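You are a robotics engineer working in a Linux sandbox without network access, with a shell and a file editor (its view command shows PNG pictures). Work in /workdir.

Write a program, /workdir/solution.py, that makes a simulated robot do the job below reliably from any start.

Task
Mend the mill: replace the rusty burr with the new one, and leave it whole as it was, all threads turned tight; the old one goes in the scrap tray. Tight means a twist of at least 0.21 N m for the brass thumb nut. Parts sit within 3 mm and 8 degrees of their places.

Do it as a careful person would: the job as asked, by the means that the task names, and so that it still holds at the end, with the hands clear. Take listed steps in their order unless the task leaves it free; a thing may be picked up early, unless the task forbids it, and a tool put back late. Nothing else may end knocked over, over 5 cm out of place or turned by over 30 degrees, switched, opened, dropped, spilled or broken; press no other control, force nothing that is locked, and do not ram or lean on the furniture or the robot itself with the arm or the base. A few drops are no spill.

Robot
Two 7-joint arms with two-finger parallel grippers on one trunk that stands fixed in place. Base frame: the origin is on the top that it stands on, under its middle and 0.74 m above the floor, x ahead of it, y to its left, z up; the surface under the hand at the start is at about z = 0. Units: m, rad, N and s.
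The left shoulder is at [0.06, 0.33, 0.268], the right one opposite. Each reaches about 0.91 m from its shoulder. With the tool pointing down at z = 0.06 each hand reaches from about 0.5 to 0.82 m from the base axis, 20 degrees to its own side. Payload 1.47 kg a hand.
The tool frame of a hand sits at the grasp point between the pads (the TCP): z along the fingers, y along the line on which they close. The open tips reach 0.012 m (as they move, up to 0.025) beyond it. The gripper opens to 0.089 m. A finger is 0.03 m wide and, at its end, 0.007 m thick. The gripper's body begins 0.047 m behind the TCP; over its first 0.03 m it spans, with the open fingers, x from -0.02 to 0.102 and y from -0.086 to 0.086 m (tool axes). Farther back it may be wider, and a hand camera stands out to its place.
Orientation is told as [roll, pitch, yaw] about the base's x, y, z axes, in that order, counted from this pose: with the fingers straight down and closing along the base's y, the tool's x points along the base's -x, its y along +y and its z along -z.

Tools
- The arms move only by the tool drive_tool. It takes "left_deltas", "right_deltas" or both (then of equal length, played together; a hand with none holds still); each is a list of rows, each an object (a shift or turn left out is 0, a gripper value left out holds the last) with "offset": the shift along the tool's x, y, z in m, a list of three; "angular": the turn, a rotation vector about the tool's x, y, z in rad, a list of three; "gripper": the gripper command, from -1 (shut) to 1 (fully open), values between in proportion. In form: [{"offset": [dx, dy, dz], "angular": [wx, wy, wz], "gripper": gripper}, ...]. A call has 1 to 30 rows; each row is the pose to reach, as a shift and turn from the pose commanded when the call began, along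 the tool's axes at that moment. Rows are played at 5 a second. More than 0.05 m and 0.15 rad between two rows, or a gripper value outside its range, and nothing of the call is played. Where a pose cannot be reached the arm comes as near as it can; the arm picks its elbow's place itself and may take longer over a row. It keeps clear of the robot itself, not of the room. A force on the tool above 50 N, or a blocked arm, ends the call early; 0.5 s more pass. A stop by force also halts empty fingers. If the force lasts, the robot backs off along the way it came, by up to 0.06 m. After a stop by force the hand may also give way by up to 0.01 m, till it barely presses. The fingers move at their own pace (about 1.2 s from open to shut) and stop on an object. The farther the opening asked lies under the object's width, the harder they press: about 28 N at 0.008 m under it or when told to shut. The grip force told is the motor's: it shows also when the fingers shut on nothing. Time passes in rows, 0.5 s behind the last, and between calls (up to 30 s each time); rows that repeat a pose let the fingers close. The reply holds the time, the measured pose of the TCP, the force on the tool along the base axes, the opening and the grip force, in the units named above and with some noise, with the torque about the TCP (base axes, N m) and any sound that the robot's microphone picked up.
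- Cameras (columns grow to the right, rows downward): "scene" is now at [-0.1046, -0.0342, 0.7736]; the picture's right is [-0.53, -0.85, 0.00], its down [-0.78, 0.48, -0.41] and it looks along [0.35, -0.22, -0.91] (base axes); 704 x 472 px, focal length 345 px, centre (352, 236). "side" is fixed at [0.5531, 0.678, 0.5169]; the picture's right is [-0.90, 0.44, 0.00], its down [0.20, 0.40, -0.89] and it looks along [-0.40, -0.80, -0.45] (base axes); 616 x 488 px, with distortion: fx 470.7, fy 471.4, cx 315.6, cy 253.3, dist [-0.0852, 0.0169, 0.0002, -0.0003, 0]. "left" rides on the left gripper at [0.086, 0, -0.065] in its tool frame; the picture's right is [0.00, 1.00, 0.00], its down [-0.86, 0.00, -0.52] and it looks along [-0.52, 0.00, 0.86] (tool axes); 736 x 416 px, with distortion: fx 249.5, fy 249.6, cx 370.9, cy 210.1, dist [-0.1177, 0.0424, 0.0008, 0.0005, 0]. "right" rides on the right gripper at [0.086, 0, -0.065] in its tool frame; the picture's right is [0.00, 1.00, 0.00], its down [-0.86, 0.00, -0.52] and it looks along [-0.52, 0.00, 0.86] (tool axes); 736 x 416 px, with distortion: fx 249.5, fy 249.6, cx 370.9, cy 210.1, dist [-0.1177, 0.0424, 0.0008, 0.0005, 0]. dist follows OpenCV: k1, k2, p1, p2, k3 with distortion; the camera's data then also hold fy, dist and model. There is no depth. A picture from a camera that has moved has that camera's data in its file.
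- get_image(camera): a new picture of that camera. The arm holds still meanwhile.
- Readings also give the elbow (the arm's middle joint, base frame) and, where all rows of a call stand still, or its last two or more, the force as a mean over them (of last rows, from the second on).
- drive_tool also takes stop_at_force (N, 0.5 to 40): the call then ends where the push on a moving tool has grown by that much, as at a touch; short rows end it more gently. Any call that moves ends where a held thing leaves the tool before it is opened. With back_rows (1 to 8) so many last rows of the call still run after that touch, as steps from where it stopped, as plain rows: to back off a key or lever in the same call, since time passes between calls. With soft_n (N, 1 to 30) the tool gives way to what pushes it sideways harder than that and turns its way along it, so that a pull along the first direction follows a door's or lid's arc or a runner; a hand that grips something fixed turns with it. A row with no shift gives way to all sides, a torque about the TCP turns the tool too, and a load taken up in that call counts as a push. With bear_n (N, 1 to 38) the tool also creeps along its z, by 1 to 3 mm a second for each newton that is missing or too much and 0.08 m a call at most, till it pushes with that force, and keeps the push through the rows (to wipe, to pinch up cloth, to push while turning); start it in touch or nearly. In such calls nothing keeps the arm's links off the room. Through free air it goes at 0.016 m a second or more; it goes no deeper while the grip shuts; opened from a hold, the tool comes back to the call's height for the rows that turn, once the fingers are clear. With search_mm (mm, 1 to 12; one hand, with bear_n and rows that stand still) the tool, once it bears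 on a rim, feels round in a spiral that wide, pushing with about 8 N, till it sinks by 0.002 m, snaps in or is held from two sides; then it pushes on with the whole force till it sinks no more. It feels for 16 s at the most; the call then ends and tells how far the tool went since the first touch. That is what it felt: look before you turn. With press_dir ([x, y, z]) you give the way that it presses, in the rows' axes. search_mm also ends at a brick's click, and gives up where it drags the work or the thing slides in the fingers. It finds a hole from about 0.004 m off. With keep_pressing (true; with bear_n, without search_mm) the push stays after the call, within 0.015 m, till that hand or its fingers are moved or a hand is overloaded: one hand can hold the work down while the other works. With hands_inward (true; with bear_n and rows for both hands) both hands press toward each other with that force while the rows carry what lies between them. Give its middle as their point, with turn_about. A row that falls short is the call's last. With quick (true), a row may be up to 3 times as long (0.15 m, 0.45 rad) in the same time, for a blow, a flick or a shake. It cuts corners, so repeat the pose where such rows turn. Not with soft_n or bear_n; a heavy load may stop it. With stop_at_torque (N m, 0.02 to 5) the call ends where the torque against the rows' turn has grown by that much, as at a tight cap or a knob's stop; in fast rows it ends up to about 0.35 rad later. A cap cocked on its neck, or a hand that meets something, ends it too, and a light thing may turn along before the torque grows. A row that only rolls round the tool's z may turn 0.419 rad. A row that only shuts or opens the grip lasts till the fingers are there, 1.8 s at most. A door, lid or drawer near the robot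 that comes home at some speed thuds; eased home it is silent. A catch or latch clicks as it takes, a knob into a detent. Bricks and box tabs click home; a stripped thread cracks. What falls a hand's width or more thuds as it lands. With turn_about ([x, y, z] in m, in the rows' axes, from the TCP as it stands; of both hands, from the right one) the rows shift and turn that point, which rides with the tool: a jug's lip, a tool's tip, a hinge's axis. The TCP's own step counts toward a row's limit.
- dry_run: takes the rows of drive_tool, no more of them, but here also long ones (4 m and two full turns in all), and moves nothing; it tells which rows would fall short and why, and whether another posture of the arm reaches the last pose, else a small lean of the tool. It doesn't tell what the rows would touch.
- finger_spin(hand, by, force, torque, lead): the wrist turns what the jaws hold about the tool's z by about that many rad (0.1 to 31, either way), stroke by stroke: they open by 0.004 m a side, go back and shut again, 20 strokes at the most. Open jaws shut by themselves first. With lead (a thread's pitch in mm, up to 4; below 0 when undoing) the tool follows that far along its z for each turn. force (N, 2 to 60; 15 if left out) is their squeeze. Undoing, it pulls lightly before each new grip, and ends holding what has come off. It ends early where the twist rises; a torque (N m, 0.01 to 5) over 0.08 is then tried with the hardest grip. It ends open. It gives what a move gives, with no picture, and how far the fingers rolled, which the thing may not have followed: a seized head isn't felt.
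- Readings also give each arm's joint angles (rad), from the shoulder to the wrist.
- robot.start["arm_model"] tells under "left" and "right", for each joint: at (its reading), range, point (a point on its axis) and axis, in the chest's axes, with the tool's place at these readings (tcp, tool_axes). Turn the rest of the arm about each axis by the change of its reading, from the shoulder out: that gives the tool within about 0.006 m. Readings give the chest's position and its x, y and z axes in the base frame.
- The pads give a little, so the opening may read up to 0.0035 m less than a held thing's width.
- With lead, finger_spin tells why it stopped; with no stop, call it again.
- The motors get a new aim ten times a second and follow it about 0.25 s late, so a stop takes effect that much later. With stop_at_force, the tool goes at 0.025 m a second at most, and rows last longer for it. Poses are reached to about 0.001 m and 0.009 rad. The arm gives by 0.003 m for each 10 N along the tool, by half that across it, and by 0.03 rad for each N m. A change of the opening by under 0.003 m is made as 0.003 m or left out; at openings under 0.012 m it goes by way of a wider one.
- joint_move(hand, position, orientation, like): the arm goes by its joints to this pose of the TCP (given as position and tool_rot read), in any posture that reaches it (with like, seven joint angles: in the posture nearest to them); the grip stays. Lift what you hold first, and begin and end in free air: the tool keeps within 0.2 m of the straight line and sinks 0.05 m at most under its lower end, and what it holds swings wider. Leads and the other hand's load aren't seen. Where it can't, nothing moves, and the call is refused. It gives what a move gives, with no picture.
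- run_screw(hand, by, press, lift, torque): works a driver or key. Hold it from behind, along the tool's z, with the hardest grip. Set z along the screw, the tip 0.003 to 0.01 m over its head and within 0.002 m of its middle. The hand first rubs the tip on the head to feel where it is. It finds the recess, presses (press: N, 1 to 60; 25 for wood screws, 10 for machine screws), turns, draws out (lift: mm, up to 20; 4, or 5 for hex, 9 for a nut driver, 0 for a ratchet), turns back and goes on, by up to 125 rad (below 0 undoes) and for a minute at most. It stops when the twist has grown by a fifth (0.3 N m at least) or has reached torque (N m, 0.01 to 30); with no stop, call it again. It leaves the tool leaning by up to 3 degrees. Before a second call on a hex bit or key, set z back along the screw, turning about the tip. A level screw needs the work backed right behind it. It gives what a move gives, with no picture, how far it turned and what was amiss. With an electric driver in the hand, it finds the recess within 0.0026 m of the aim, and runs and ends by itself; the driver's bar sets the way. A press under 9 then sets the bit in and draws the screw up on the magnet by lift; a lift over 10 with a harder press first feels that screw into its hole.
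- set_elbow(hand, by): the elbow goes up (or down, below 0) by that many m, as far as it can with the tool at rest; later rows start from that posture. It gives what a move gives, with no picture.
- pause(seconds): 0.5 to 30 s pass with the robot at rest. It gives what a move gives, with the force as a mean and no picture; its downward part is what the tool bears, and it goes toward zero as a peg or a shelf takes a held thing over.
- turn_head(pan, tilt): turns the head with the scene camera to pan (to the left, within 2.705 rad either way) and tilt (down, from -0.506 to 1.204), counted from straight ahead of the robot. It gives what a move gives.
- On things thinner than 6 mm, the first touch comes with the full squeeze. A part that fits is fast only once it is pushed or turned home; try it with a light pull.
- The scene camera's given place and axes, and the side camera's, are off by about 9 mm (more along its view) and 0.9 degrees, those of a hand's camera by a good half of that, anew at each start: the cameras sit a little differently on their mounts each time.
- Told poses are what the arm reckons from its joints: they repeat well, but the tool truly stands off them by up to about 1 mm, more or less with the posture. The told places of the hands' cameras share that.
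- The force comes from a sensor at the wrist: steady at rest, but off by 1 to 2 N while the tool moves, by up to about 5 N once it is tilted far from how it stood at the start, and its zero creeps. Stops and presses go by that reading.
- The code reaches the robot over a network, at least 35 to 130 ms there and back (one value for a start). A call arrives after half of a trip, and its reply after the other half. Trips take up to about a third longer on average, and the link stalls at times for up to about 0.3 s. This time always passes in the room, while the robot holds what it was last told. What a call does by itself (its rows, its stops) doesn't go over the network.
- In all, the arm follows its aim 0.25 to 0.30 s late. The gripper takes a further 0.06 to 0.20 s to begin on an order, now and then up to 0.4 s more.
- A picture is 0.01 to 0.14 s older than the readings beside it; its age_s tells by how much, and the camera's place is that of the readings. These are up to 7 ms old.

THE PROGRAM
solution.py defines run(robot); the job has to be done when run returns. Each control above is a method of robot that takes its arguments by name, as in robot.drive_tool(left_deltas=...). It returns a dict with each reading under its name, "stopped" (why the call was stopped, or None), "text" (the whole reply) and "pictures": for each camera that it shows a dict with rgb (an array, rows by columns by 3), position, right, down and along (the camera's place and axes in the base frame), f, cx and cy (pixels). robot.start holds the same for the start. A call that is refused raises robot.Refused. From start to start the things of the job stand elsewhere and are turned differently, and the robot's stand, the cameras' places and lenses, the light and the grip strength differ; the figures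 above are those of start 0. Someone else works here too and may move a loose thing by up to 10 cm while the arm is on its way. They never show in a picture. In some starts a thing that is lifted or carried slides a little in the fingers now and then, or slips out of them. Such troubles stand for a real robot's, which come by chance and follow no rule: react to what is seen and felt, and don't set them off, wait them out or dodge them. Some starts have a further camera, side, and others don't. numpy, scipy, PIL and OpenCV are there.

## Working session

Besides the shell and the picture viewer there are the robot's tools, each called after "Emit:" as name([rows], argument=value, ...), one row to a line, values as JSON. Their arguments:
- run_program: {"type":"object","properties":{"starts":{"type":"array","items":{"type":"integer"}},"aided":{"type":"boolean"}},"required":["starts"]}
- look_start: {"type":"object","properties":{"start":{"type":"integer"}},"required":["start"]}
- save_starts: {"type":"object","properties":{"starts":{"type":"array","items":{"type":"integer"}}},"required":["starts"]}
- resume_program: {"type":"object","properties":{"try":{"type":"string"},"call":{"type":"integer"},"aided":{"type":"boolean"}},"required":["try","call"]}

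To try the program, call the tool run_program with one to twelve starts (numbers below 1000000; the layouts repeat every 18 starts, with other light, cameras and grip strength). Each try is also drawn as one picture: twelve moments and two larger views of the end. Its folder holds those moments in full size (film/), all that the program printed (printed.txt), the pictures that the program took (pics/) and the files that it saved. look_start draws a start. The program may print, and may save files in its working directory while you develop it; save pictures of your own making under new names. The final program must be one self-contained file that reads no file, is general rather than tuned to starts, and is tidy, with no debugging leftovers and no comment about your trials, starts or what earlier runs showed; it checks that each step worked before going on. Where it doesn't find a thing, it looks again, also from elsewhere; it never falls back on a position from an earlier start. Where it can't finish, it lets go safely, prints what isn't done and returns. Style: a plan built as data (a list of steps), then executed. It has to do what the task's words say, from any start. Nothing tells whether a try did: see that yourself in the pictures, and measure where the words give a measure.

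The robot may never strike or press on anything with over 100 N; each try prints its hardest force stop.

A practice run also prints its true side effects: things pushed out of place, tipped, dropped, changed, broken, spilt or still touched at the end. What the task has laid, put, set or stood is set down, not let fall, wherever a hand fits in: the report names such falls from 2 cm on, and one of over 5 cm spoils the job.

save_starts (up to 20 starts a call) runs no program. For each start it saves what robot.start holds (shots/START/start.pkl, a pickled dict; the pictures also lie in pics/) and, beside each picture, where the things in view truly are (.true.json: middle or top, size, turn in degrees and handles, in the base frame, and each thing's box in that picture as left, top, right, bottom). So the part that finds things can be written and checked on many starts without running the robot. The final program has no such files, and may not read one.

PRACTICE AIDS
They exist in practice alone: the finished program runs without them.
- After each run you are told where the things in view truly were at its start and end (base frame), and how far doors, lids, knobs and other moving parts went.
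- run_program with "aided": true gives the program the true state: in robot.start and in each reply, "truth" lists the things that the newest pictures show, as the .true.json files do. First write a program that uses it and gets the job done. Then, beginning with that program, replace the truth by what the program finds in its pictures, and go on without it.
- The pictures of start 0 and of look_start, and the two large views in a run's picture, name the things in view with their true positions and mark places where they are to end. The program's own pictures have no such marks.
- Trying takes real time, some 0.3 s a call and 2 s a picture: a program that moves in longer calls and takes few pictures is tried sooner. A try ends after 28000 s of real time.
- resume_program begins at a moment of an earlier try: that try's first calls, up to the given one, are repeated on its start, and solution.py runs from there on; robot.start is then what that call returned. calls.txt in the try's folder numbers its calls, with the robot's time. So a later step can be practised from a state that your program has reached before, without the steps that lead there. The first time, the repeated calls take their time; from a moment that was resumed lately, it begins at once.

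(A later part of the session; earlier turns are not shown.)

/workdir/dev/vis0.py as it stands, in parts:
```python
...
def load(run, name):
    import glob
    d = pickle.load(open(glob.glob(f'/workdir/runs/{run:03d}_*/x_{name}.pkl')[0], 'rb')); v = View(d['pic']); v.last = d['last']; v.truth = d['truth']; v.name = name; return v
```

View /workdir/v/m.png

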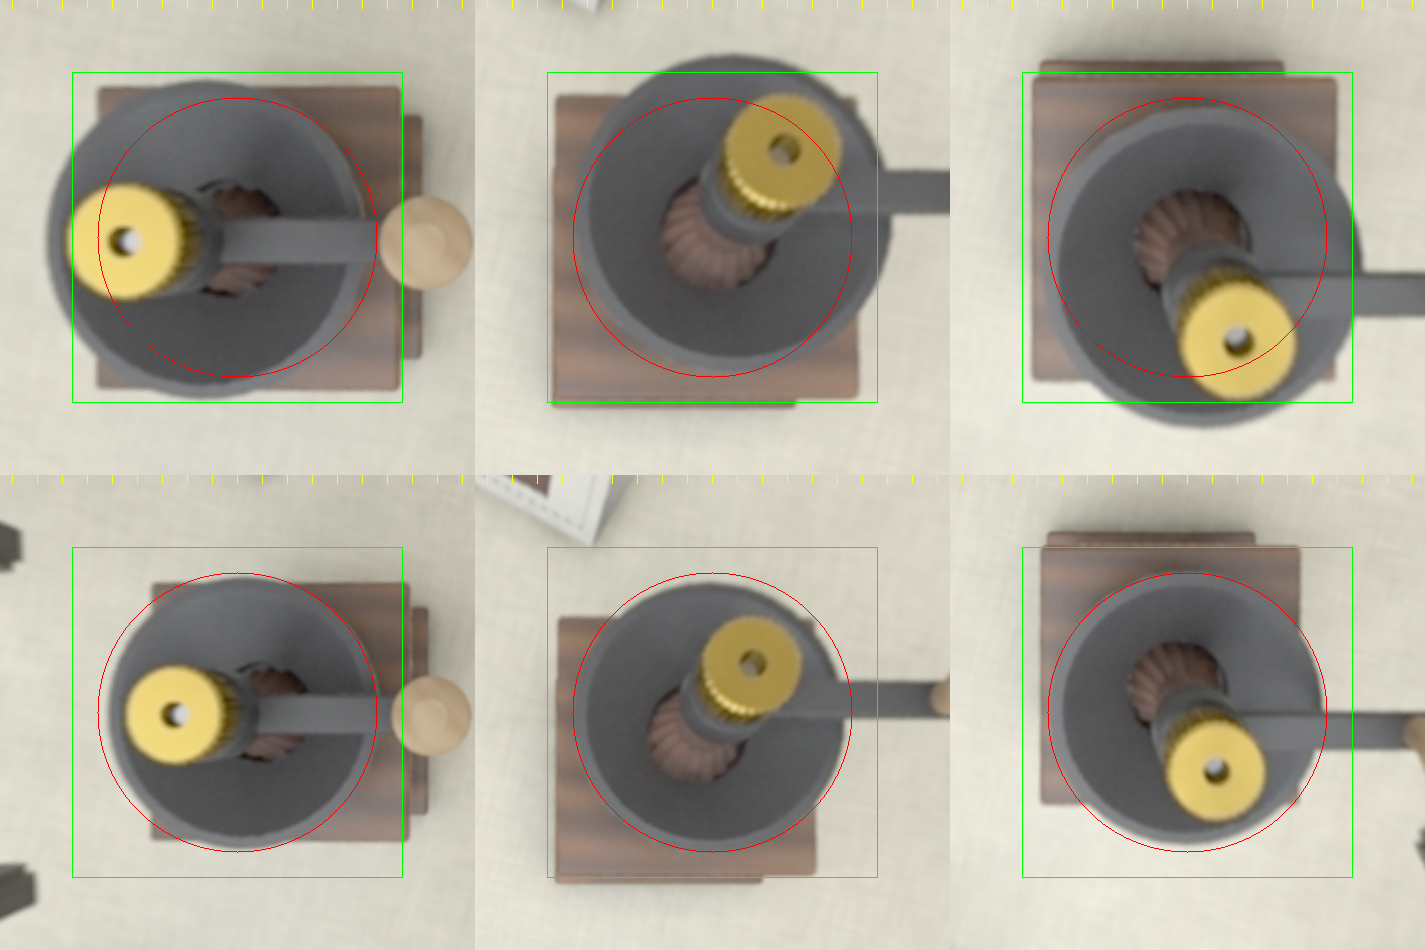

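```bash
cd /workdir && ls -la . dev runs && cat dev/lib1.py && cat dev/vis0.py && cat dev/t2.py
```

```text
.:
total 40
drwxr-xr-x  8 agent agent 4096 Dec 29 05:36 .
drwxr-xr-x 22 root  root  4096 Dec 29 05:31 ..
drwxr-xr-x  2 agent agent 4096 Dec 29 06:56 dev
drwxr-xr-x  2 agent agent 4096 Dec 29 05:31 pics
drwxr-xr-x 11 agent agent 4096 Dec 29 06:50 runs
drwxr-xr-x 20 agent agent 4096 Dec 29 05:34 shots
-rw-r--r--  1 agent agent 6663 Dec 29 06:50 solution.py
drwxr-xr-x  3 agent agent 4096 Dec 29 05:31 start0
drwxr-xr-x  2 agent agent 4096 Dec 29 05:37 v

dev:
total 80
drwxr-xr-x 2 agent agent 4096 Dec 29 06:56 .
drwxr-xr-x 8 agent agent 4096 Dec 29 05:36 ..
-rw-r--r-- 1 agent agent 1112 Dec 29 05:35 e1.py
-rw-r--r-- 1 agent agent 1165 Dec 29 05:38 e2.py
-rw-r--r-- 1 agent agent  300 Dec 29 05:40 e3.py
-rw-r--r-- 1 agent agent 2113 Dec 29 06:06 e4.py
-rw-r--r-- 1 agent agent 1429 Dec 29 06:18 e5.py
-rw-r--r-- 1 agent agent 3305 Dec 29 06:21 e6.py
-rw-r--r-- 1 agent agent 3990 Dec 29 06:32 e7.py
-rw-r--r-- 1 agent agent 1100 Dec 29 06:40 e8.py
-rw-r--r-- 1 agent agent  500 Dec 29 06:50 e9.py
-rw-r--r-- 1 agent agent  192 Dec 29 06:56 fix7.npy
-rw-r--r-- 1 agent agent 3464 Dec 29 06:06 lib0.py
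-rw-r--r-- 1 agent agent 6163 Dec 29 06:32 lib1.py
-rw-r--r-- 1 agent agent  745 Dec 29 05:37 mont.py
-rwxr-xr-x 1 agent agent  169 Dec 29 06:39 pr.sh
-rw-r--r-- 1 agent agent 1834 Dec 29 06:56 t1.py
-rw-r--r-- 1 agent agent 2507 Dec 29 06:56 t2.py
-rw-r--r-- 1 agent agent 1829 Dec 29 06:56 vis0.py

runs:
total 44
drwxr-xr-x 11 agent agent 4096 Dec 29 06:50 .
drwxr-xr-x  8 agent agent 4096 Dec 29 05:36 ..
drwxr-xr-x  4 agent agent 4096 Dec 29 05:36 002_start0
drwxr-xr-x  4 agent agent 4096 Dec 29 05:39 003_start7
drwxr-xr-x  4 agent agent 4096 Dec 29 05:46 004_start7
drwxr-xr-x  4 agent agent 4096 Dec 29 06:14 005_start7
drwxr-xr-x  4 agent agent 4096 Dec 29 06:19 006_start7
drwxr-xr-x  4 agent agent 4096 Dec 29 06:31 007_start7
drwxr-xr-x  4 agent agent 4096 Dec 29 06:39 008_start7
drwxr-xr-x  4 agent agent 4096 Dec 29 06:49 009_start7
drwxr-xr-x  4 agent agent 4096 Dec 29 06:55 010_start7
import numpy as np, cv2, math, pickle
from scipy.spatial.transform import Rotation as Rot
R0 = np.diag([-1., 1., -1.])
SH = {'right': np.array([0.06, -0.33]), 'left': np.array([0.06, 0.33])}
def wrap(a, p=2 * math.pi): return (a + p / 2) % p - p / 2
def rpy_R(rpy): return Rot.from_euler('xyz', rpy).as_matrix() @ R0
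def down(yaw=0., pitch=0., roll=0.): return rpy_R([roll, pitch, yaw])
def rpy_of(R): return Rot.from_matrix(R @ R0).as_euler('xyz')
def things(r):
    t = r.get('truth') or []
    return {x['name']: x for x in t}
def tt(r, *names):
    for n, t in things(r).items():
        if not names or any(k in n for k in names): print('      ', n, t.get('centre'), t.get('yaw'), t.get('tilt'), t.get('foot_top_z'))
def extra(r):
    print('   >>', [l for l in r['text'].split('\n') if not l.startswith(('left_', 'right_', 'chest', 'clock'))])
class Arm:
    def __init__(s, robot, h):
        s.r = robot; s.h = h; s.last = robot.start; s.sync()
    def __getitem__(s, k): return s.last[s.h + '_' + k]
    def pose(s): return np.array(s['position'], float), rpy_R(s['tool_rot'])
    def sync(s): s.p, s.R = s.pose()
    def show(s, tag=''):
        print(f"[{s.last['clock']:.1f}] {tag} p={s['position']} r={s['tool_rot']} F={s['force']} T={s['torque']} w={s['width']} gf={s['gripper_force']} q37={s['joint angles'][2]},{s['joint angles'][6]} {str(s.last['stopped'] or '')[:70]}")
    def call(s, name, **kw):
        r = getattr(s.r, name)(**kw); s.last = r; return r
    def rows(s, poses):
        return [dict(offset=list(s.R.T @ (p - s.p)), angular=list(Rot.from_matrix(s.R.T @ R).as_rotvec())) for p, R in poses]
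    def follow(s, poses, grip=None, tag='', quiet=False, **kw):
        while poses:
            n = 1
            while n < min(30, len(poses)) and Rot.from_matrix(s.R.T @ poses[n][1]).magnitude() < 2.6: n += 1
            part, poses = poses[:n], poses[n:]
            rows = s.rows(part)
            if grip is not None:
                for r in rows: r['gripper'] = float(np.clip(grip / 0.089 * 2 - 1, -1, 1))
            r = s.call('drive_tool', **{s.h + '_deltas': rows}, **kw)
            s.p, s.R = part[-1]
            e = s.pose()[0] - s.p
            if r['stopped'] or 'bear_n' in kw or np.linalg.norm(e) > 0.004:
                s.show(tag + f' e={np.round(e*1000,1)}')
                if not r['stopped'] and 'bear_n' not in kw and 'stop_at_force' not in kw: print(r['text'][-400:]); raise RuntimeError('short')
                s.sync(); return r
        if not quiet: s.show(tag + f' e={np.round(e*1000,1)}')
        return r
    def line(s, p=None, R=None, step=0.04, astep=0.14, hold=0, **kw):
        p = s.p if p is None else np.array(p, float); R = s.R if R is None else R
        w = Rot.from_matrix(s.R.T @ R).as_rotvec()
        n = max(1, math.ceil(np.linalg.norm(p - s.p) / step), math.ceil(np.linalg.norm(w) / astep))
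        poses = [(s.p + (p - s.p) * k / n, s.R @ Rot.from_rotvec(w * k / n).as_matrix()) for k in range(1, n + 1)]
        return s.follow(poses + poses[-1:] * hold, **kw)
    def rel(s, d, **kw): return s.line(s.p + np.array(d, float), **kw)
    def az(s, p): return math.atan2(p[1] - SH[s.h][1], p[0] - SH[s.h][0])
    def psi(s, p, yaw): return wrap(yaw - s.az(p) - math.pi)
    def yaw_of(s, p, psi=0.): return wrap(s.az(p) + math.pi + psi)
    def travel(s, p, yaw, pitch=0., **kw):
        p = np.array(p, float); sh = SH[s.h]
        ro, pi0, y0 = rpy_of(s.R)
        q7 = s['joint angles'][6] * (-1 if s.h == 'right' else 1)
        ps0 = q7 + wrap(s.psi(s.p, y0) - q7)
        a = np.array([np.linalg.norm(s.p[:2] - sh), s.az(s.p), s.p[2], ps0, pi0, ro])
        b = np.array([np.linalg.norm(p[:2] - sh), s.az(p), p[2], s.psi(p, yaw), pitch, 0])
        d = b - a
        n = max(1, math.ceil(math.hypot(d[0], d[2], d[1] * max(a[0], b[0])) / 0.04), math.ceil(math.hypot(d[1] + d[3], d[4], d[5]) / 0.13))
        poses = []
        for k in range(1, n + 1):
            r, az, z, ps, pt, rl = a + d * k / n
            poses.append((np.array([sh[0] + r * math.cos(az), sh[1] + r * math.sin(az), z]), down(az + math.pi + ps, pt, rl)))
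        return s.follow(poses, **kw)
    def reset(s, p, yaw):
        sg = 1 if s.h == 'right' else -1
        r = s.call('joint_move', hand=s.h, position=list(p), orientation=[0, 0, wrap(yaw)], like=[sg * s.az(p), -0.4, 0, 2.2, 0, 1.4, -sg * s.psi(p, yaw)])
        s.p, s.R = np.array(p, float), down(yaw); s.show(f'reset e={np.round((s.pose()[0]-s.p)*1000,1)}'); return r
    def grip(s, w, tag='grip'): return s.follow([(s.p, s.R)], grip=w, tag=tag)
    def spin(s, **kw):
        r = s.call('finger_spin', hand=s.h, **kw); s.sync(); s.show('spin'); extra(r); return r
    def pic(s, name=None, cam=None):
        cam = cam or s.h
        r = s.r.get_image(camera=cam); p = r['pictures'][cam]
        if name:
            cv2.imwrite(f'x_{name}.png', p['rgb'][:, :, ::-1])
            pickle.dump(dict(pic=p, last={k: v for k, v in s.last.items() if k != 'pictures'}, truth=r.get('truth')), open(f'x_{name}.pkl', 'wb'))
        return r
    def roll(s, by, dz=0., astep=0.4, grip=None, tag='roll', **kw):
        n = max(1, math.ceil(abs(by) / astep))
        left = n
        while left:
            m = min(left, 30); left -= m
            rows = [dict(offset=[0, 0, -dz * k / n], angular=[0, 0, -by * k / n]) for k in range(1, m + 1)]
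            r = s.call('drive_tool', **{s.h + '_deltas': rows}, **kw)
            p0, R0_ = s.p, s.R
            s.p = s.p + s.R @ np.array(rows[-1]['offset']); s.R = s.R @ Rot.from_rotvec(rows[-1]['angular']).as_matrix()
            ang = Rot.from_matrix(s.R.T @ s.pose()[1]).as_rotvec()
            if r['stopped'] or abs(ang[2]) > 0.02:
                s.R = s.R @ Rot.from_rotvec([0, 0, ang[2]]).as_matrix(); s.p[2] = s.pose()[0][2]; break
            if 'bear_n' in kw: s.p[2] = s.pose()[0][2]
        s.show(tag + f' e={np.round((s.pose()[0]-s.p)*1000,1)}'); return r
    def touch(s, dz, f=3, step=0.003, tag='touch'):
        p, R = s.p.copy(), s.R
        r = s.rel([0, 0, dz], step=step, stop_at_force=f, tag=tag)
        if r['stopped']: s.p[:2] = p[:2]; s.R = R
        return bool(r['stopped'])
import numpy as np, cv2, math, pickle
from scipy.spatial.transform import Rotation as Rot
class View:
    def __init__(s, pic):
        s.rgb = pic['rgb']; s.img = cv2.GaussianBlur(pic['rgb'].astype(np.float32), (0, 0), 0.6)
        A = np.column_stack([pic['right'], pic['down'], pic['along']]); u, _, vt = np.linalg.svd(A)
        s.R0 = u @ vt; s.c0 = np.array(pic['position'], float)
        s.f = np.array([pic['f'], pic.get('fy', pic['f'])]); s.pp = np.array([pic['cx'], pic['cy']], float); s.k = pic.get('dist', np.zeros(5))
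        s.mount(np.zeros(6))
    def mount(s, fix):
        s.R = s.R0 @ Rot.from_rotvec(fix[3:6]).as_matrix(); s.c = s.c0 + s.R0 @ fix[:3]
    def project(s, P):
        q = (P - s.c) @ s.R; z = np.maximum(q[..., 2], 1e-4); x = q[..., 0] / z; y = q[..., 1] / z
        r2 = x * x + y * y; k1, k2, p1, p2, k3 = s.k; g = 1 + r2 * (k1 + r2 * (k2 + r2 * k3))
        return np.stack([x * g + 2 * p1 * x * y + p2 * (r2 + 2 * x * x), y * g + p1 * (r2 + 2 * y * y) + 2 * p2 * x * y], -1) * s.f + s.pp
    def ray(s, uv):
        K = np.array([[s.f[0], 0, s.pp[0]], [0, s.f[1], s.pp[1]], [0, 0, 1]])
        n = cv2.undistortPointsIter(np.array(uv, float).reshape(-1, 1, 2), K, np.array(s.k, float), None, None, (3, 50, 1e-9)).reshape(-1, 2)
        return np.column_stack([n, np.ones(len(n))]) @ s.R.T
    def on(s, uv, z):
        d = s.ray(uv); return s.c + d * ((z - s.c[2]) / d[:, 2:3])
    def sample(s, uv, img=None):
        uv = uv.astype(np.float32)
        return cv2.remap(s.img if img is None else img, uv[..., 0], uv[..., 1], cv2.INTER_LINEAR, borderMode=cv2.BORDER_REPLICATE)
def load(run, name):
    import glob
    d = pickle.load(open(glob.glob(f'/workdir/runs/{run:03d}_*/x_{name}.pkl')[0], 'rb')); v = View(d['pic']); v.last = d['last']; v.truth = d['truth']; v.name = name; return v
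from vis0 import *
fix = np.load('fix7.npy')
def plan(v, ctr, z, half, res=0.0002, yaw=0, g=0.55):
    a = np.arange(-half, half, res); X, Y = np.meshgrid(a, -a); c, s = math.cos(yaw), math.sin(yaw)
    P = np.stack([ctr[0] + c*X - s*Y, ctr[1] + s*X + c*Y, np.full_like(X, z)], -1)
    im = v.sample(v.project(P), v.rgb); return (255 * (im / 255.) ** g).astype(np.uint8)
def edges(v, P, T, L):
    uv = v.project(P); t = v.project(P + 1e-4 * T) - uv; t /= np.linalg.norm(t, axis=1)[:, None]; n = t[:, ::-1] * [1, -1]
    s = np.arange(-L - 0.5, L + 0.51, 0.25)
    pr = sum(v.sample(uv[:, None] + s[None, :, None] * n[:, None] + k * t[:, None]) for k in (-1, 0, 1)) / 3
    g = np.linalg.norm(pr[:, 4:] - pr[:, :-4], axis=2); s = s[2:-2]
    k = np.clip(np.argmax(g, 1), 1, len(s) - 2); i = np.arange(len(k))
    a, b, c = g[i, k-1], g[i, k], g[i, k+1]
    d = s[k] + 0.25 * np.clip((a - c) / (2 * (a - 2*b + c) - 1e-9), -1, 1)
    return uv + d[:, None] * n, n, b
from scipy.optimize import least_squares
def fitdim(name, views, fn, p0, Ls=(4, 3, 2, 1.5), thr=5):
    p = np.array(p0, float)
    for L in Ls:
        E = [edges(v, *fn(p, v), L) for v in views]
        def res(q): return np.concatenate([((v.project(fn(q, v)[0]) - u) * n).sum(1) * (g > thr) for v, (u, n, g) in zip(views, E)])
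        r = least_squares(res, p, loss='cauchy', f_scale=0.4, x_scale=0.001); p = r.x
    f = r.fun[r.fun != 0]
    print(name, np.round(p * 1000, 2), 'n', len(f), 'med', np.round(np.median(abs(f)), 2)); return p
def circ(c, r, z, v=None, side=0, span=1.2):
    if side: a0 = math.atan2(*(side * (v.c[:2] - c))[::-1]); a = a0 + np.linspace(-span, span, 50)
    else: a = np.linspace(0, 6.283, 100)
    return np.column_stack([c[0] + r*np.cos(a), c[1] + r*np.sin(a), z + 0*a]), np.column_stack([-np.sin(a), np.cos(a), 0*a])
def L(run, names):
    V = [load(run, n) for n in names]
    for v in V: v.mount(fix[:6])
    return V
if __name__ == '__main__':
    V = L(7, [f'cal{i}' for i in range(9)] + ['over0']); m = fix[6:8]; yaw = math.radians(-75)
    ims = [plan(V[i], m, z, 0.095, 0.0004, yaw) for i, z in ((0, 0.09), (6, 0.09), (7, 0.09), (0, 0.125), (6, 0.125), (7, 0.125))]
    for im in ims:
        for k in range(0, 19): cv2.line(im, (int(12.5+k*25), 0), (int(12.5+k*25), 8), (255,255,0))
        cv2.rectangle(im, (237-165, 237-165), (237+165, 237+165), (0,255,0)); cv2.circle(im, (237,237), 140, (255,0,0))
    cv2.imwrite('../v/m.png', np.vstack([np.hstack(ims[:3]), np.hstack(ims[3:])])[:, :, ::-1])
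```

```bash
cd /workdir && cat dev/e7.py && cat dev/e8.py && cat dev/t1.py && cat dev/mont.py && cat dev/pr.sh
```

```text
def run(robot):
    a = Arm(robot, 'right'); l = Arm(robot, 'left')
    T = things(robot.start)
    m = np.array(T['coffee mill']['centre'][:2]); yaw = math.radians(T['coffee mill']['yaw'])
    l.reset([0.3, 0.5, 0.42], l.yaw_of([0.3, 0.5], 0))
    a.reset([0.36, -0.25, 0.36], a.yaw_of([0.36, -0.25]))
    M = lambda z: [m[0], m[1], z]
    a.travel(M(0.24), a.yaw_of(m, -2.7), grip=0.042)
    a.line(M(0.18))
    tot = 0; P = 0.00125
    for i in range(10):
        a.grip(0.0)
        if i == 0:
            a.roll(0.2, astep=0.02); a.roll(5.2, P * 5.2 / 6.283)
        else: a.roll(5.4, P * 5.4 / 6.283)
        tot += 5.4
        if tot > 30:
            z = a.p[2]
            held = a.touch(0.005, 4, 0.002, 'pull')
            tt(a.pic(), 'nut', 'mill')
            if not held: break
            a.line(M(z), quiet=True)
        a.grip(0.04); a.roll(-5.4)
    a.rel([0, 0, 0.03]); a.pic('nut_up')
    a.rel([0, 0, 0.03])
    N = np.array([0.45, -0.25])
    a.travel([*N, 0.24], a.yaw_of(N)); a.line([*N, 0.035])
    a.touch(-0.02); tt(a.pic('nut_touch'), 'nut')
    a.grip(0.05); a.rel([0, 0, 0.03]); tt(a.pic('nut_down'), 'nut')
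    a.line([*N, 0.24])
    cy = yaw + math.pi if abs(a.psi(m, yaw + math.pi)) < 2.2 else yaw
    a.travel(M(0.24), cy); a.line(M(0.2)); a.pic('nonut')
    a.line(M(0.167))
    a.grip(0.0); tt(a.pic('crank_grip'), 'crank', 'rusty')
    a.touch(0.03, 10, 0.005)
    a.rel([0, 0, 0.04]); tt(a.pic('crank_up2'), 'crank', 'rusty')
    C = np.array([0.52, -0.42])
    a.travel([*C, 0.24], a.yaw_of(C, 1.0)); a.line([*C, 0.045]); a.pic('crank_low')
    a.touch(-0.03); tt(a.pic('crank_touch'), 'crank')
    a.grip(0.05); a.rel([0, 0, 0.03]); tt(a.pic('crank_down'), 'crank')
    a.line([*C, 0.24])
    a.travel(M(0.24), a.yaw_of(m), grip=0.04); a.line(M(0.15))
    a.grip(0.0); a.touch(0.08, 10, 0.01)
    a.rel([0, 0, 0.02])
    S = np.array(T['scrap tray']['centre'][:2])
    a.travel([*S, 0.25], a.yaw_of(S)); a.line([*S, 0.07])
    a.touch(-0.03)
    a.grip(0.05); a.line([*S, 0.25])
    B = np.array(T['new burr']['centre'][:2]); by = math.radians(T['new burr']['yaw'])
    gy = a.yaw_of(B)
    a.travel([*B, 0.25], gy); a.line([*B, 0.056]); a.pic('nb_pre')
    a.grip(0.0); tt(a.pic('nb_grip'), 'new')
    a.line([*B, 0.25]); a.pic('nb_up')
    my = a.yaw_of(m); my += wrap(yaw - by + gy - my, math.pi / 3)
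    a.travel(M(0.25), my); tt(a.pic('nb_over'), 'new', 'coffee')
    a.line(M(0.228)); tt(a.pic('nb_over2'), 'new', 'coffee')
    print('CALL A')
    a.touch(-0.09, 4, 0.004); tt(a.pic('nb_in'), 'new', 'coffee')
    if a.p[2] > 0.16:
        r = a.follow([(a.p, a.R)] * 3, bear_n=5, search_mm=3); extra(r)
        a.touch(-0.09, 4, 0.004); tt(a.pic('nb_in2'), 'new', 'coffee')
    if a.p[2] > 0.16: return
    a.grip(0.045); a.line(M(0.19)); tt(a.pic('nb_seated'), 'new', 'coffee'); a.line(M(0.24))
    a.travel([*C, 0.24], a.yaw_of(C, 1.0), grip=0.05); a.line([*C, 0.08]); r = a.pic('crank_find'); tt(r, 'crank')
    a.line([*C, 0.027]); a.grip(0); tt(a.pic('crank_grip2'), 'crank')
    a.line([*C, 0.24]); a.travel(M(0.24), cy); tt(a.pic('crank_over'), 'crank', 'coffee')
    a.line(M(0.2)); tt(a.pic('crank_over2'), 'crank', 'coffee')
    a.touch(-0.04, 4, 0.003); tt(a.pic('crank_in'), 'crank', 'new', 'coffee')
    if a.p[2] > 0.171:
        r = a.follow([(a.p, a.R)] * 3, bear_n=5, search_mm=3); extra(r); tt(a.pic('crank_in2'), 'crank', 'new', 'coffee')
    if a.p[2] > 0.171: return
    a.grip(0.05); a.line(M(0.2)); tt(a.pic('crank_seated'), 'crank', 'new'); a.line(M(0.24))
    a.travel([*N, 0.24], a.yaw_of(N), grip=0.045); a.line([*N, 0.07]); r = a.pic('nut_find'); tt(r, 'nut')
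    N = things(r)['brass thumb nut']['centre'][:2]
    a.line([*N, 0.027]); a.grip(0); a.pic('nut_grip2')
    a.line([*N, 0.24]); a.travel(M(0.24), a.yaw_of(m, 2.7)); tt(a.pic('nut_over'), 'nut', 'coffee')
    a.line(M(0.21)); tt(a.pic('nut_over2'), 'nut', 'coffee')
    a.line(M(0.197))
    a.touch(-0.02, 3, 0.002); tt(a.pic('nut_on'), 'nut', 'coffee')
def run(robot):
    a = Arm(robot, 'right')
    a.R = down(0.295); m = a.p[:2].copy(); P = 0.00125
    M = lambda z: [m[0], m[1], z]
    a.follow([(a.p, a.R)] * 5, bear_n=3, tag='bear'); a.R = down(0.295); a.p[:2] = m
    tt(a.pic(), 'nut')
    r = a.roll(-5.4, astep=0.3, bear_n=3); tt(a.pic(), 'nut', 'mill')
    z = a.p[2]
    held = a.touch(0.004, 4, 0.002, 'pull'); tt(a.pic(), 'nut')
    a.line(M(z))
    for i in range(5):
        a.grip(0.04); a.roll(5.4); a.grip(0)
        r = a.roll(-5.4, -P * 5.4 / 6.283, stop_at_torque=0.1)
        tt(a.pic(), 'nut', 'crank')
        if r['stopped']: return
    a.grip(0.04); a.roll(5.4); a.grip(0)
    r = a.roll(-5.4, -P * 5.4 / 6.283, astep=0.1, stop_at_torque=0.1)
    tt(a.pic(), 'nut', 'crank')
    if not r['stopped']:
        a.grip(0.04); a.roll(5.4); a.grip(0)
        r = a.roll(-5.4, -P * 5.4 / 6.283, astep=0.1, stop_at_torque=0.1)
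        tt(a.pic(), 'nut', 'crank')
    print('SEAT')
    for i in range(14):
        a.roll(-0.03, astep=0.01)
        if i % 4 == 3: tt(a.pic(), 'nut', 'mill')
        if abs(a['torque'][2]) > 0.33: break
from vis0 import *
from scipy.optimize import least_squares
V = [load(7, f'cal{i}') for i in range(9)]
obs = []
for v in V:
    uv = v.project(np.array([0.309, -0.104, 0.171])); x, y = np.round(uv).astype(int)
    w = v.img[y-22:y+23, x-22:x+23, 0]
    top = np.percentile(w, 60); m = (w < 0.55 * top).astype(np.uint8)
    n, lab, st, ce = cv2.connectedComponentsWithStats(m)
    k = min(range(1, n), key=lambda k: np.hypot(*(ce[k] - 22)) + 100*(st[k,4]<20))
    obs.append(ce[k] + [x-22, y-22]); print(v.name, uv, obs[-1], st[k,4])
def res(p):
    out = []
    for v, o in zip(V, obs):
        v.mount(p[:6]); out.append(v.project(np.array([p[6], p[7], 0.171])) - o)
    return np.concatenate(out + [p[:3] / 0.003 * .2, p[3:6] / 0.006 * .2])
r = least_squares(res, [0]*6 + [0.309, -0.104], x_scale=0.001); print(np.round(r.x, 4), np.round(r.fun, 2))
res(r.x)
np.save('/workdir/dev/fix7.npy', r.x)
# rectified side elevation: the plane through the axis facing the camera
ims = []
for run, name, ctr, z0 in [(7,'cal8',r.x[6:8],0.06), (7,'nocrank',r.x[6:8],0.06), (7,'empty',r.x[6:8],0.06), (7,'nb2',(0.368,-0.341),-0.034)]:
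    v = load(run, name); v.mount(r.x[:6])
    d = np.array(ctr) - v.c[:2]; d /= np.linalg.norm(d); t = np.array([d[1], -d[0]])
    S, Z = np.meshgrid(np.arange(-0.022, 0.022, 0.000125), np.arange(z0+0.13, z0+0.02, -0.000125))
    P = np.stack([ctr[0] + S * t[0], ctr[1] + S * t[1], Z], -1)
    im = v.sample(v.project(P), v.rgb); im = (255 * (im / 255.) ** 0.6).astype(np.uint8)
    for k in range(0, 110, 5): 
        cv2.line(im, (0, k*8), (12, k*8), (255,255,0)); cv2.putText(im, f'{(z0+0.13)*1000-k:.0f}', (14, k*8+4), 0, 0.35, (255,255,0))
    for k in range(-20, 21, 5): cv2.line(im, (176+k*8, 0), (176+k*8, 12), (255,255,0))
    ims.append(im)
cv2.imwrite('/workdir/v/m.png', np.hstack(ims)[:, :, ::-1])
import sys,cv2,numpy as np
# mont.py out cols scale crop(x0,y0,x1,y1 or -) files...
out,cols,sc,crop=sys.argv[1],int(sys.argv[2]),float(sys.argv[3]),sys.argv[4]
ims=[]
for f in sys.argv[5:]:
    im=cv2.imread(f)
    if crop!='-':
        x0,y0,x1,y1=map(int,crop.split(',')); im=im[y0:y1,x0:x1]
    im=cv2.resize(im,None,fx=sc,fy=sc,interpolation=cv2.INTER_CUBIC if sc>1 else cv2.INTER_AREA)
    cv2.putText(im,f.split('/')[-1][:-4],(4,14),0,0.5,(0,255,255),1)
    ims.append(im)
h=max(i.shape[0] for i in ims); w=max(i.shape[1] for i in ims)
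ims=[cv2.copyMakeBorder(i,0,h-i.shape[0],0,w-i.shape[1],0) for i in ims]
while len(ims)%cols: ims.append(ims[0]*0)
cv2.imwrite(out,np.vstack([np.hstack(ims[i:i+cols]) for i in range(0,len(ims),cols)]))
#!/bin/bash
# compact print
sed -e 's/, /,/g' -e 's/gf=[0-9.]* //' -e 's/stopped in row/S/' -e 's/ (right hand): the/:/' "$1" | cut -c1-${3:-175} | sed -n "${2:-1,\$}p"
```

```bash
cd /workdir && python dev/mont.py v/m.png 3 0.75 - $(for i in 0 2 4 9 11 15; do echo shots/$i/pics/000_scene.png; done) 2>&1; ls shots/0 shots/0/pics; python dev/mont.py v/m2.png 2 1 - runs/007_start7/x_over0.png runs/007_start7/x_cal0.png runs/007_start7/x_cal6.png runs/007_start7/x_nb2.png runs/008_start7/x_crank_find.png runs/008_start7/x_nut_find.png
```

```text
shots/0:
pics
start.pkl

shots/0/pics:
000_left.json
000_left.png
000_left.true.json
000_right.json
000_right.png
000_right.true.json
000_scene.json
000_scene.png
000_scene.true.json
000_side.json
000_side.png
000_side.true.json
```

View /workdir/v/m.png

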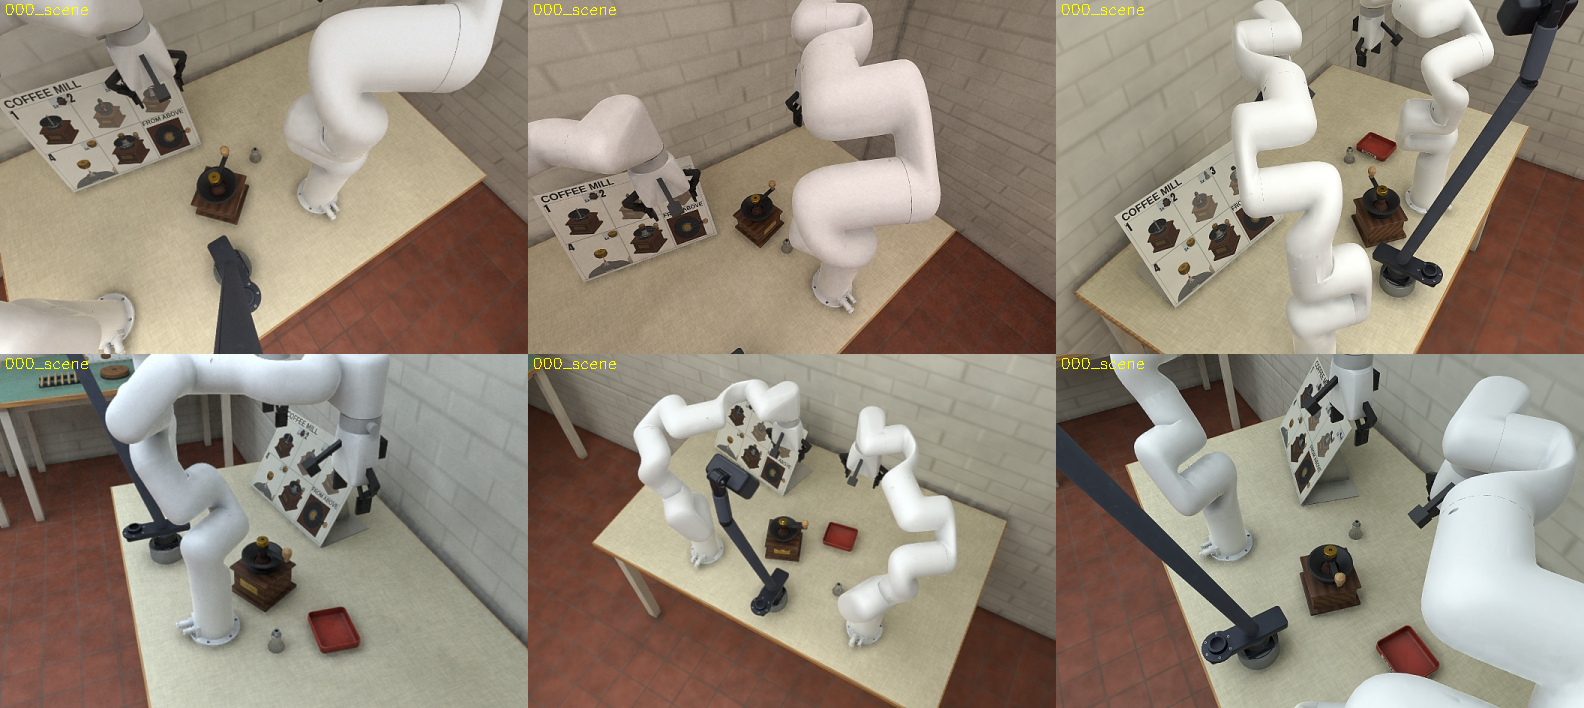

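View /workdir/v/m2.png

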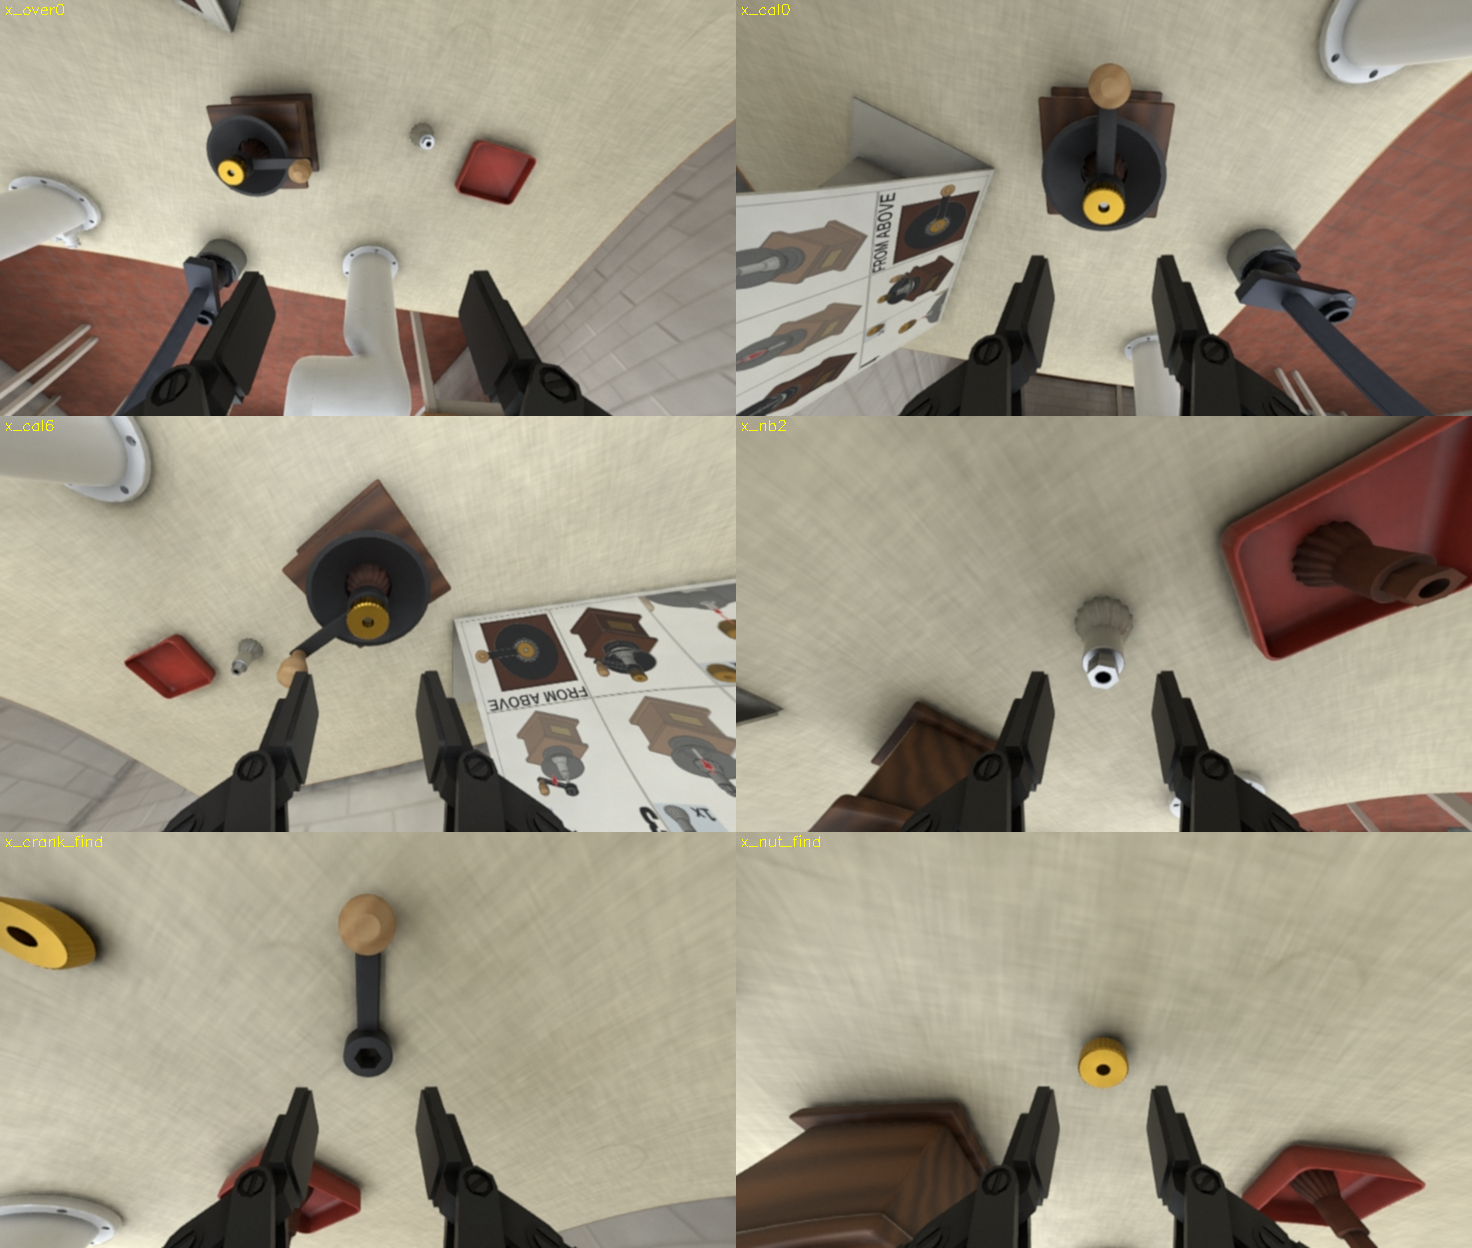

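```bash
cd /workdir && cat > dev/lay.py <<'E'
import json,glob,pickle,numpy as np,math
L={}
for i in range(18):
    T={}
    for f in glob.glob(f'/workdir/shots/{i}/pics/*.true.json'):
        for t in json.load(open(f))['things']: T[t['name']]=t
    L[i]=T
if __name__=='__main__':
  for i,T in L.items():
    s=pickle.load(open(f'/workdir/shots/{i}/start.pkl','rb'))
    f=lambda n:(f"{T[n]['centre'][0]:.3f},{T[n]['centre'][1]:.3f},{T[n]['yaw']:4d}" if n in T else '      -       ')
    print(i,'mill',f('coffee mill'),'burr',f('new burr'),'tray',f('scrap tray'),'leaf',f('leaflet'),'L',np.round(s['left_position'],2),'R',np.round(s['right_position'],2),list(s['pictures']))
  print(L[7])
E
python dev/lay.py; python - <<'E'
import pickle
s=pickle.load(open('/workdir/shots/7/start.pkl','rb')); print(s['arm_model']['right']); print(s.keys())
E
```

```text
{'at': [-0.94143, -0.50789, 0.38101, 1.96576, 0.18326, 1.65178, 2.5515], 'range': [[-3.05433, 3.05433], [-2.02458, 2.05949], [-3.05433, 3.05433], [-0.05236, 3.15905], [-3.05433, 3.05433], [-1.65806, 3.10669], [-3.05433, 3.05433]], 'point': [[0.06, -0.33, 0.0], [0.06, -0.33, 0.0], [-0.0239, -0.2148, 0.256], [0.017, -0.2377, 0.2797], [0.3034, -0.4125, 0.3833], [0.3034, -0.4125, 0.3833], [0.3665, -0.4547, 0.2863]], 'axis': [[0.0, 0.0, 1.0], [0.8084, 0.5886, 0.0], [-0.2863, 0.3932, 0.8737], [0.5592, 0.8091, -0.1809], [0.8283, -0.5545, 0.0806], [0.5562, 0.831, 0.0007], [0.0002, 0.0007, -1.0]], 'slides': [False, False, False, False, False, False, False], 'tcp': [0.3666, -0.4546, 0.1365], 'tool_axes': [[-1.0, -0.0003, -0.0002], [-0.0003, 1.0, 0.0007], [0.0002, 0.0007, -1.0]]}
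dict_keys(['stopped', 'text', 'clock', 'left_position', 'left_tool_rot', 'left_force', 'left_torque', 'left_width', 'left_gripper_force', 'left_joint angles', 'left_elbow', 'right_position', 'right_tool_rot', 'right_force', 'right_torque', 'right_width', 'right_gripper_force', 'right_joint angles', 'right_elbow', 'chest position', 'chest axes', 'pictures', 'arm_model'])Traceback (most recent call last):
  File "/workdir/dev/lay.py", line 12, in <module>
    print(i,'mill',f('coffee mill'),'burr',f('new burr'),'tray',f('scrap tray'),'leaf',f('leaflet'),'L',np.round(s['left_position'],2),'R',np.round(s['right_position'],2),list(s['pictures']))
                   ~^^^^^^^^^^^^^^^
  File "/workdir/dev/lay.py", line 11, in <lambda>
    f=lambda n:(f"{T[n]['centre'][0]:.3f},{T[n]['centre'][1]:.3f},{T[n]['yaw']:4d}" if n in T else '      -       ')
                                                                  ^^^^^^^^^^^^^^^^
ValueError: Unknown format code 'd' for object of type 'float'
```

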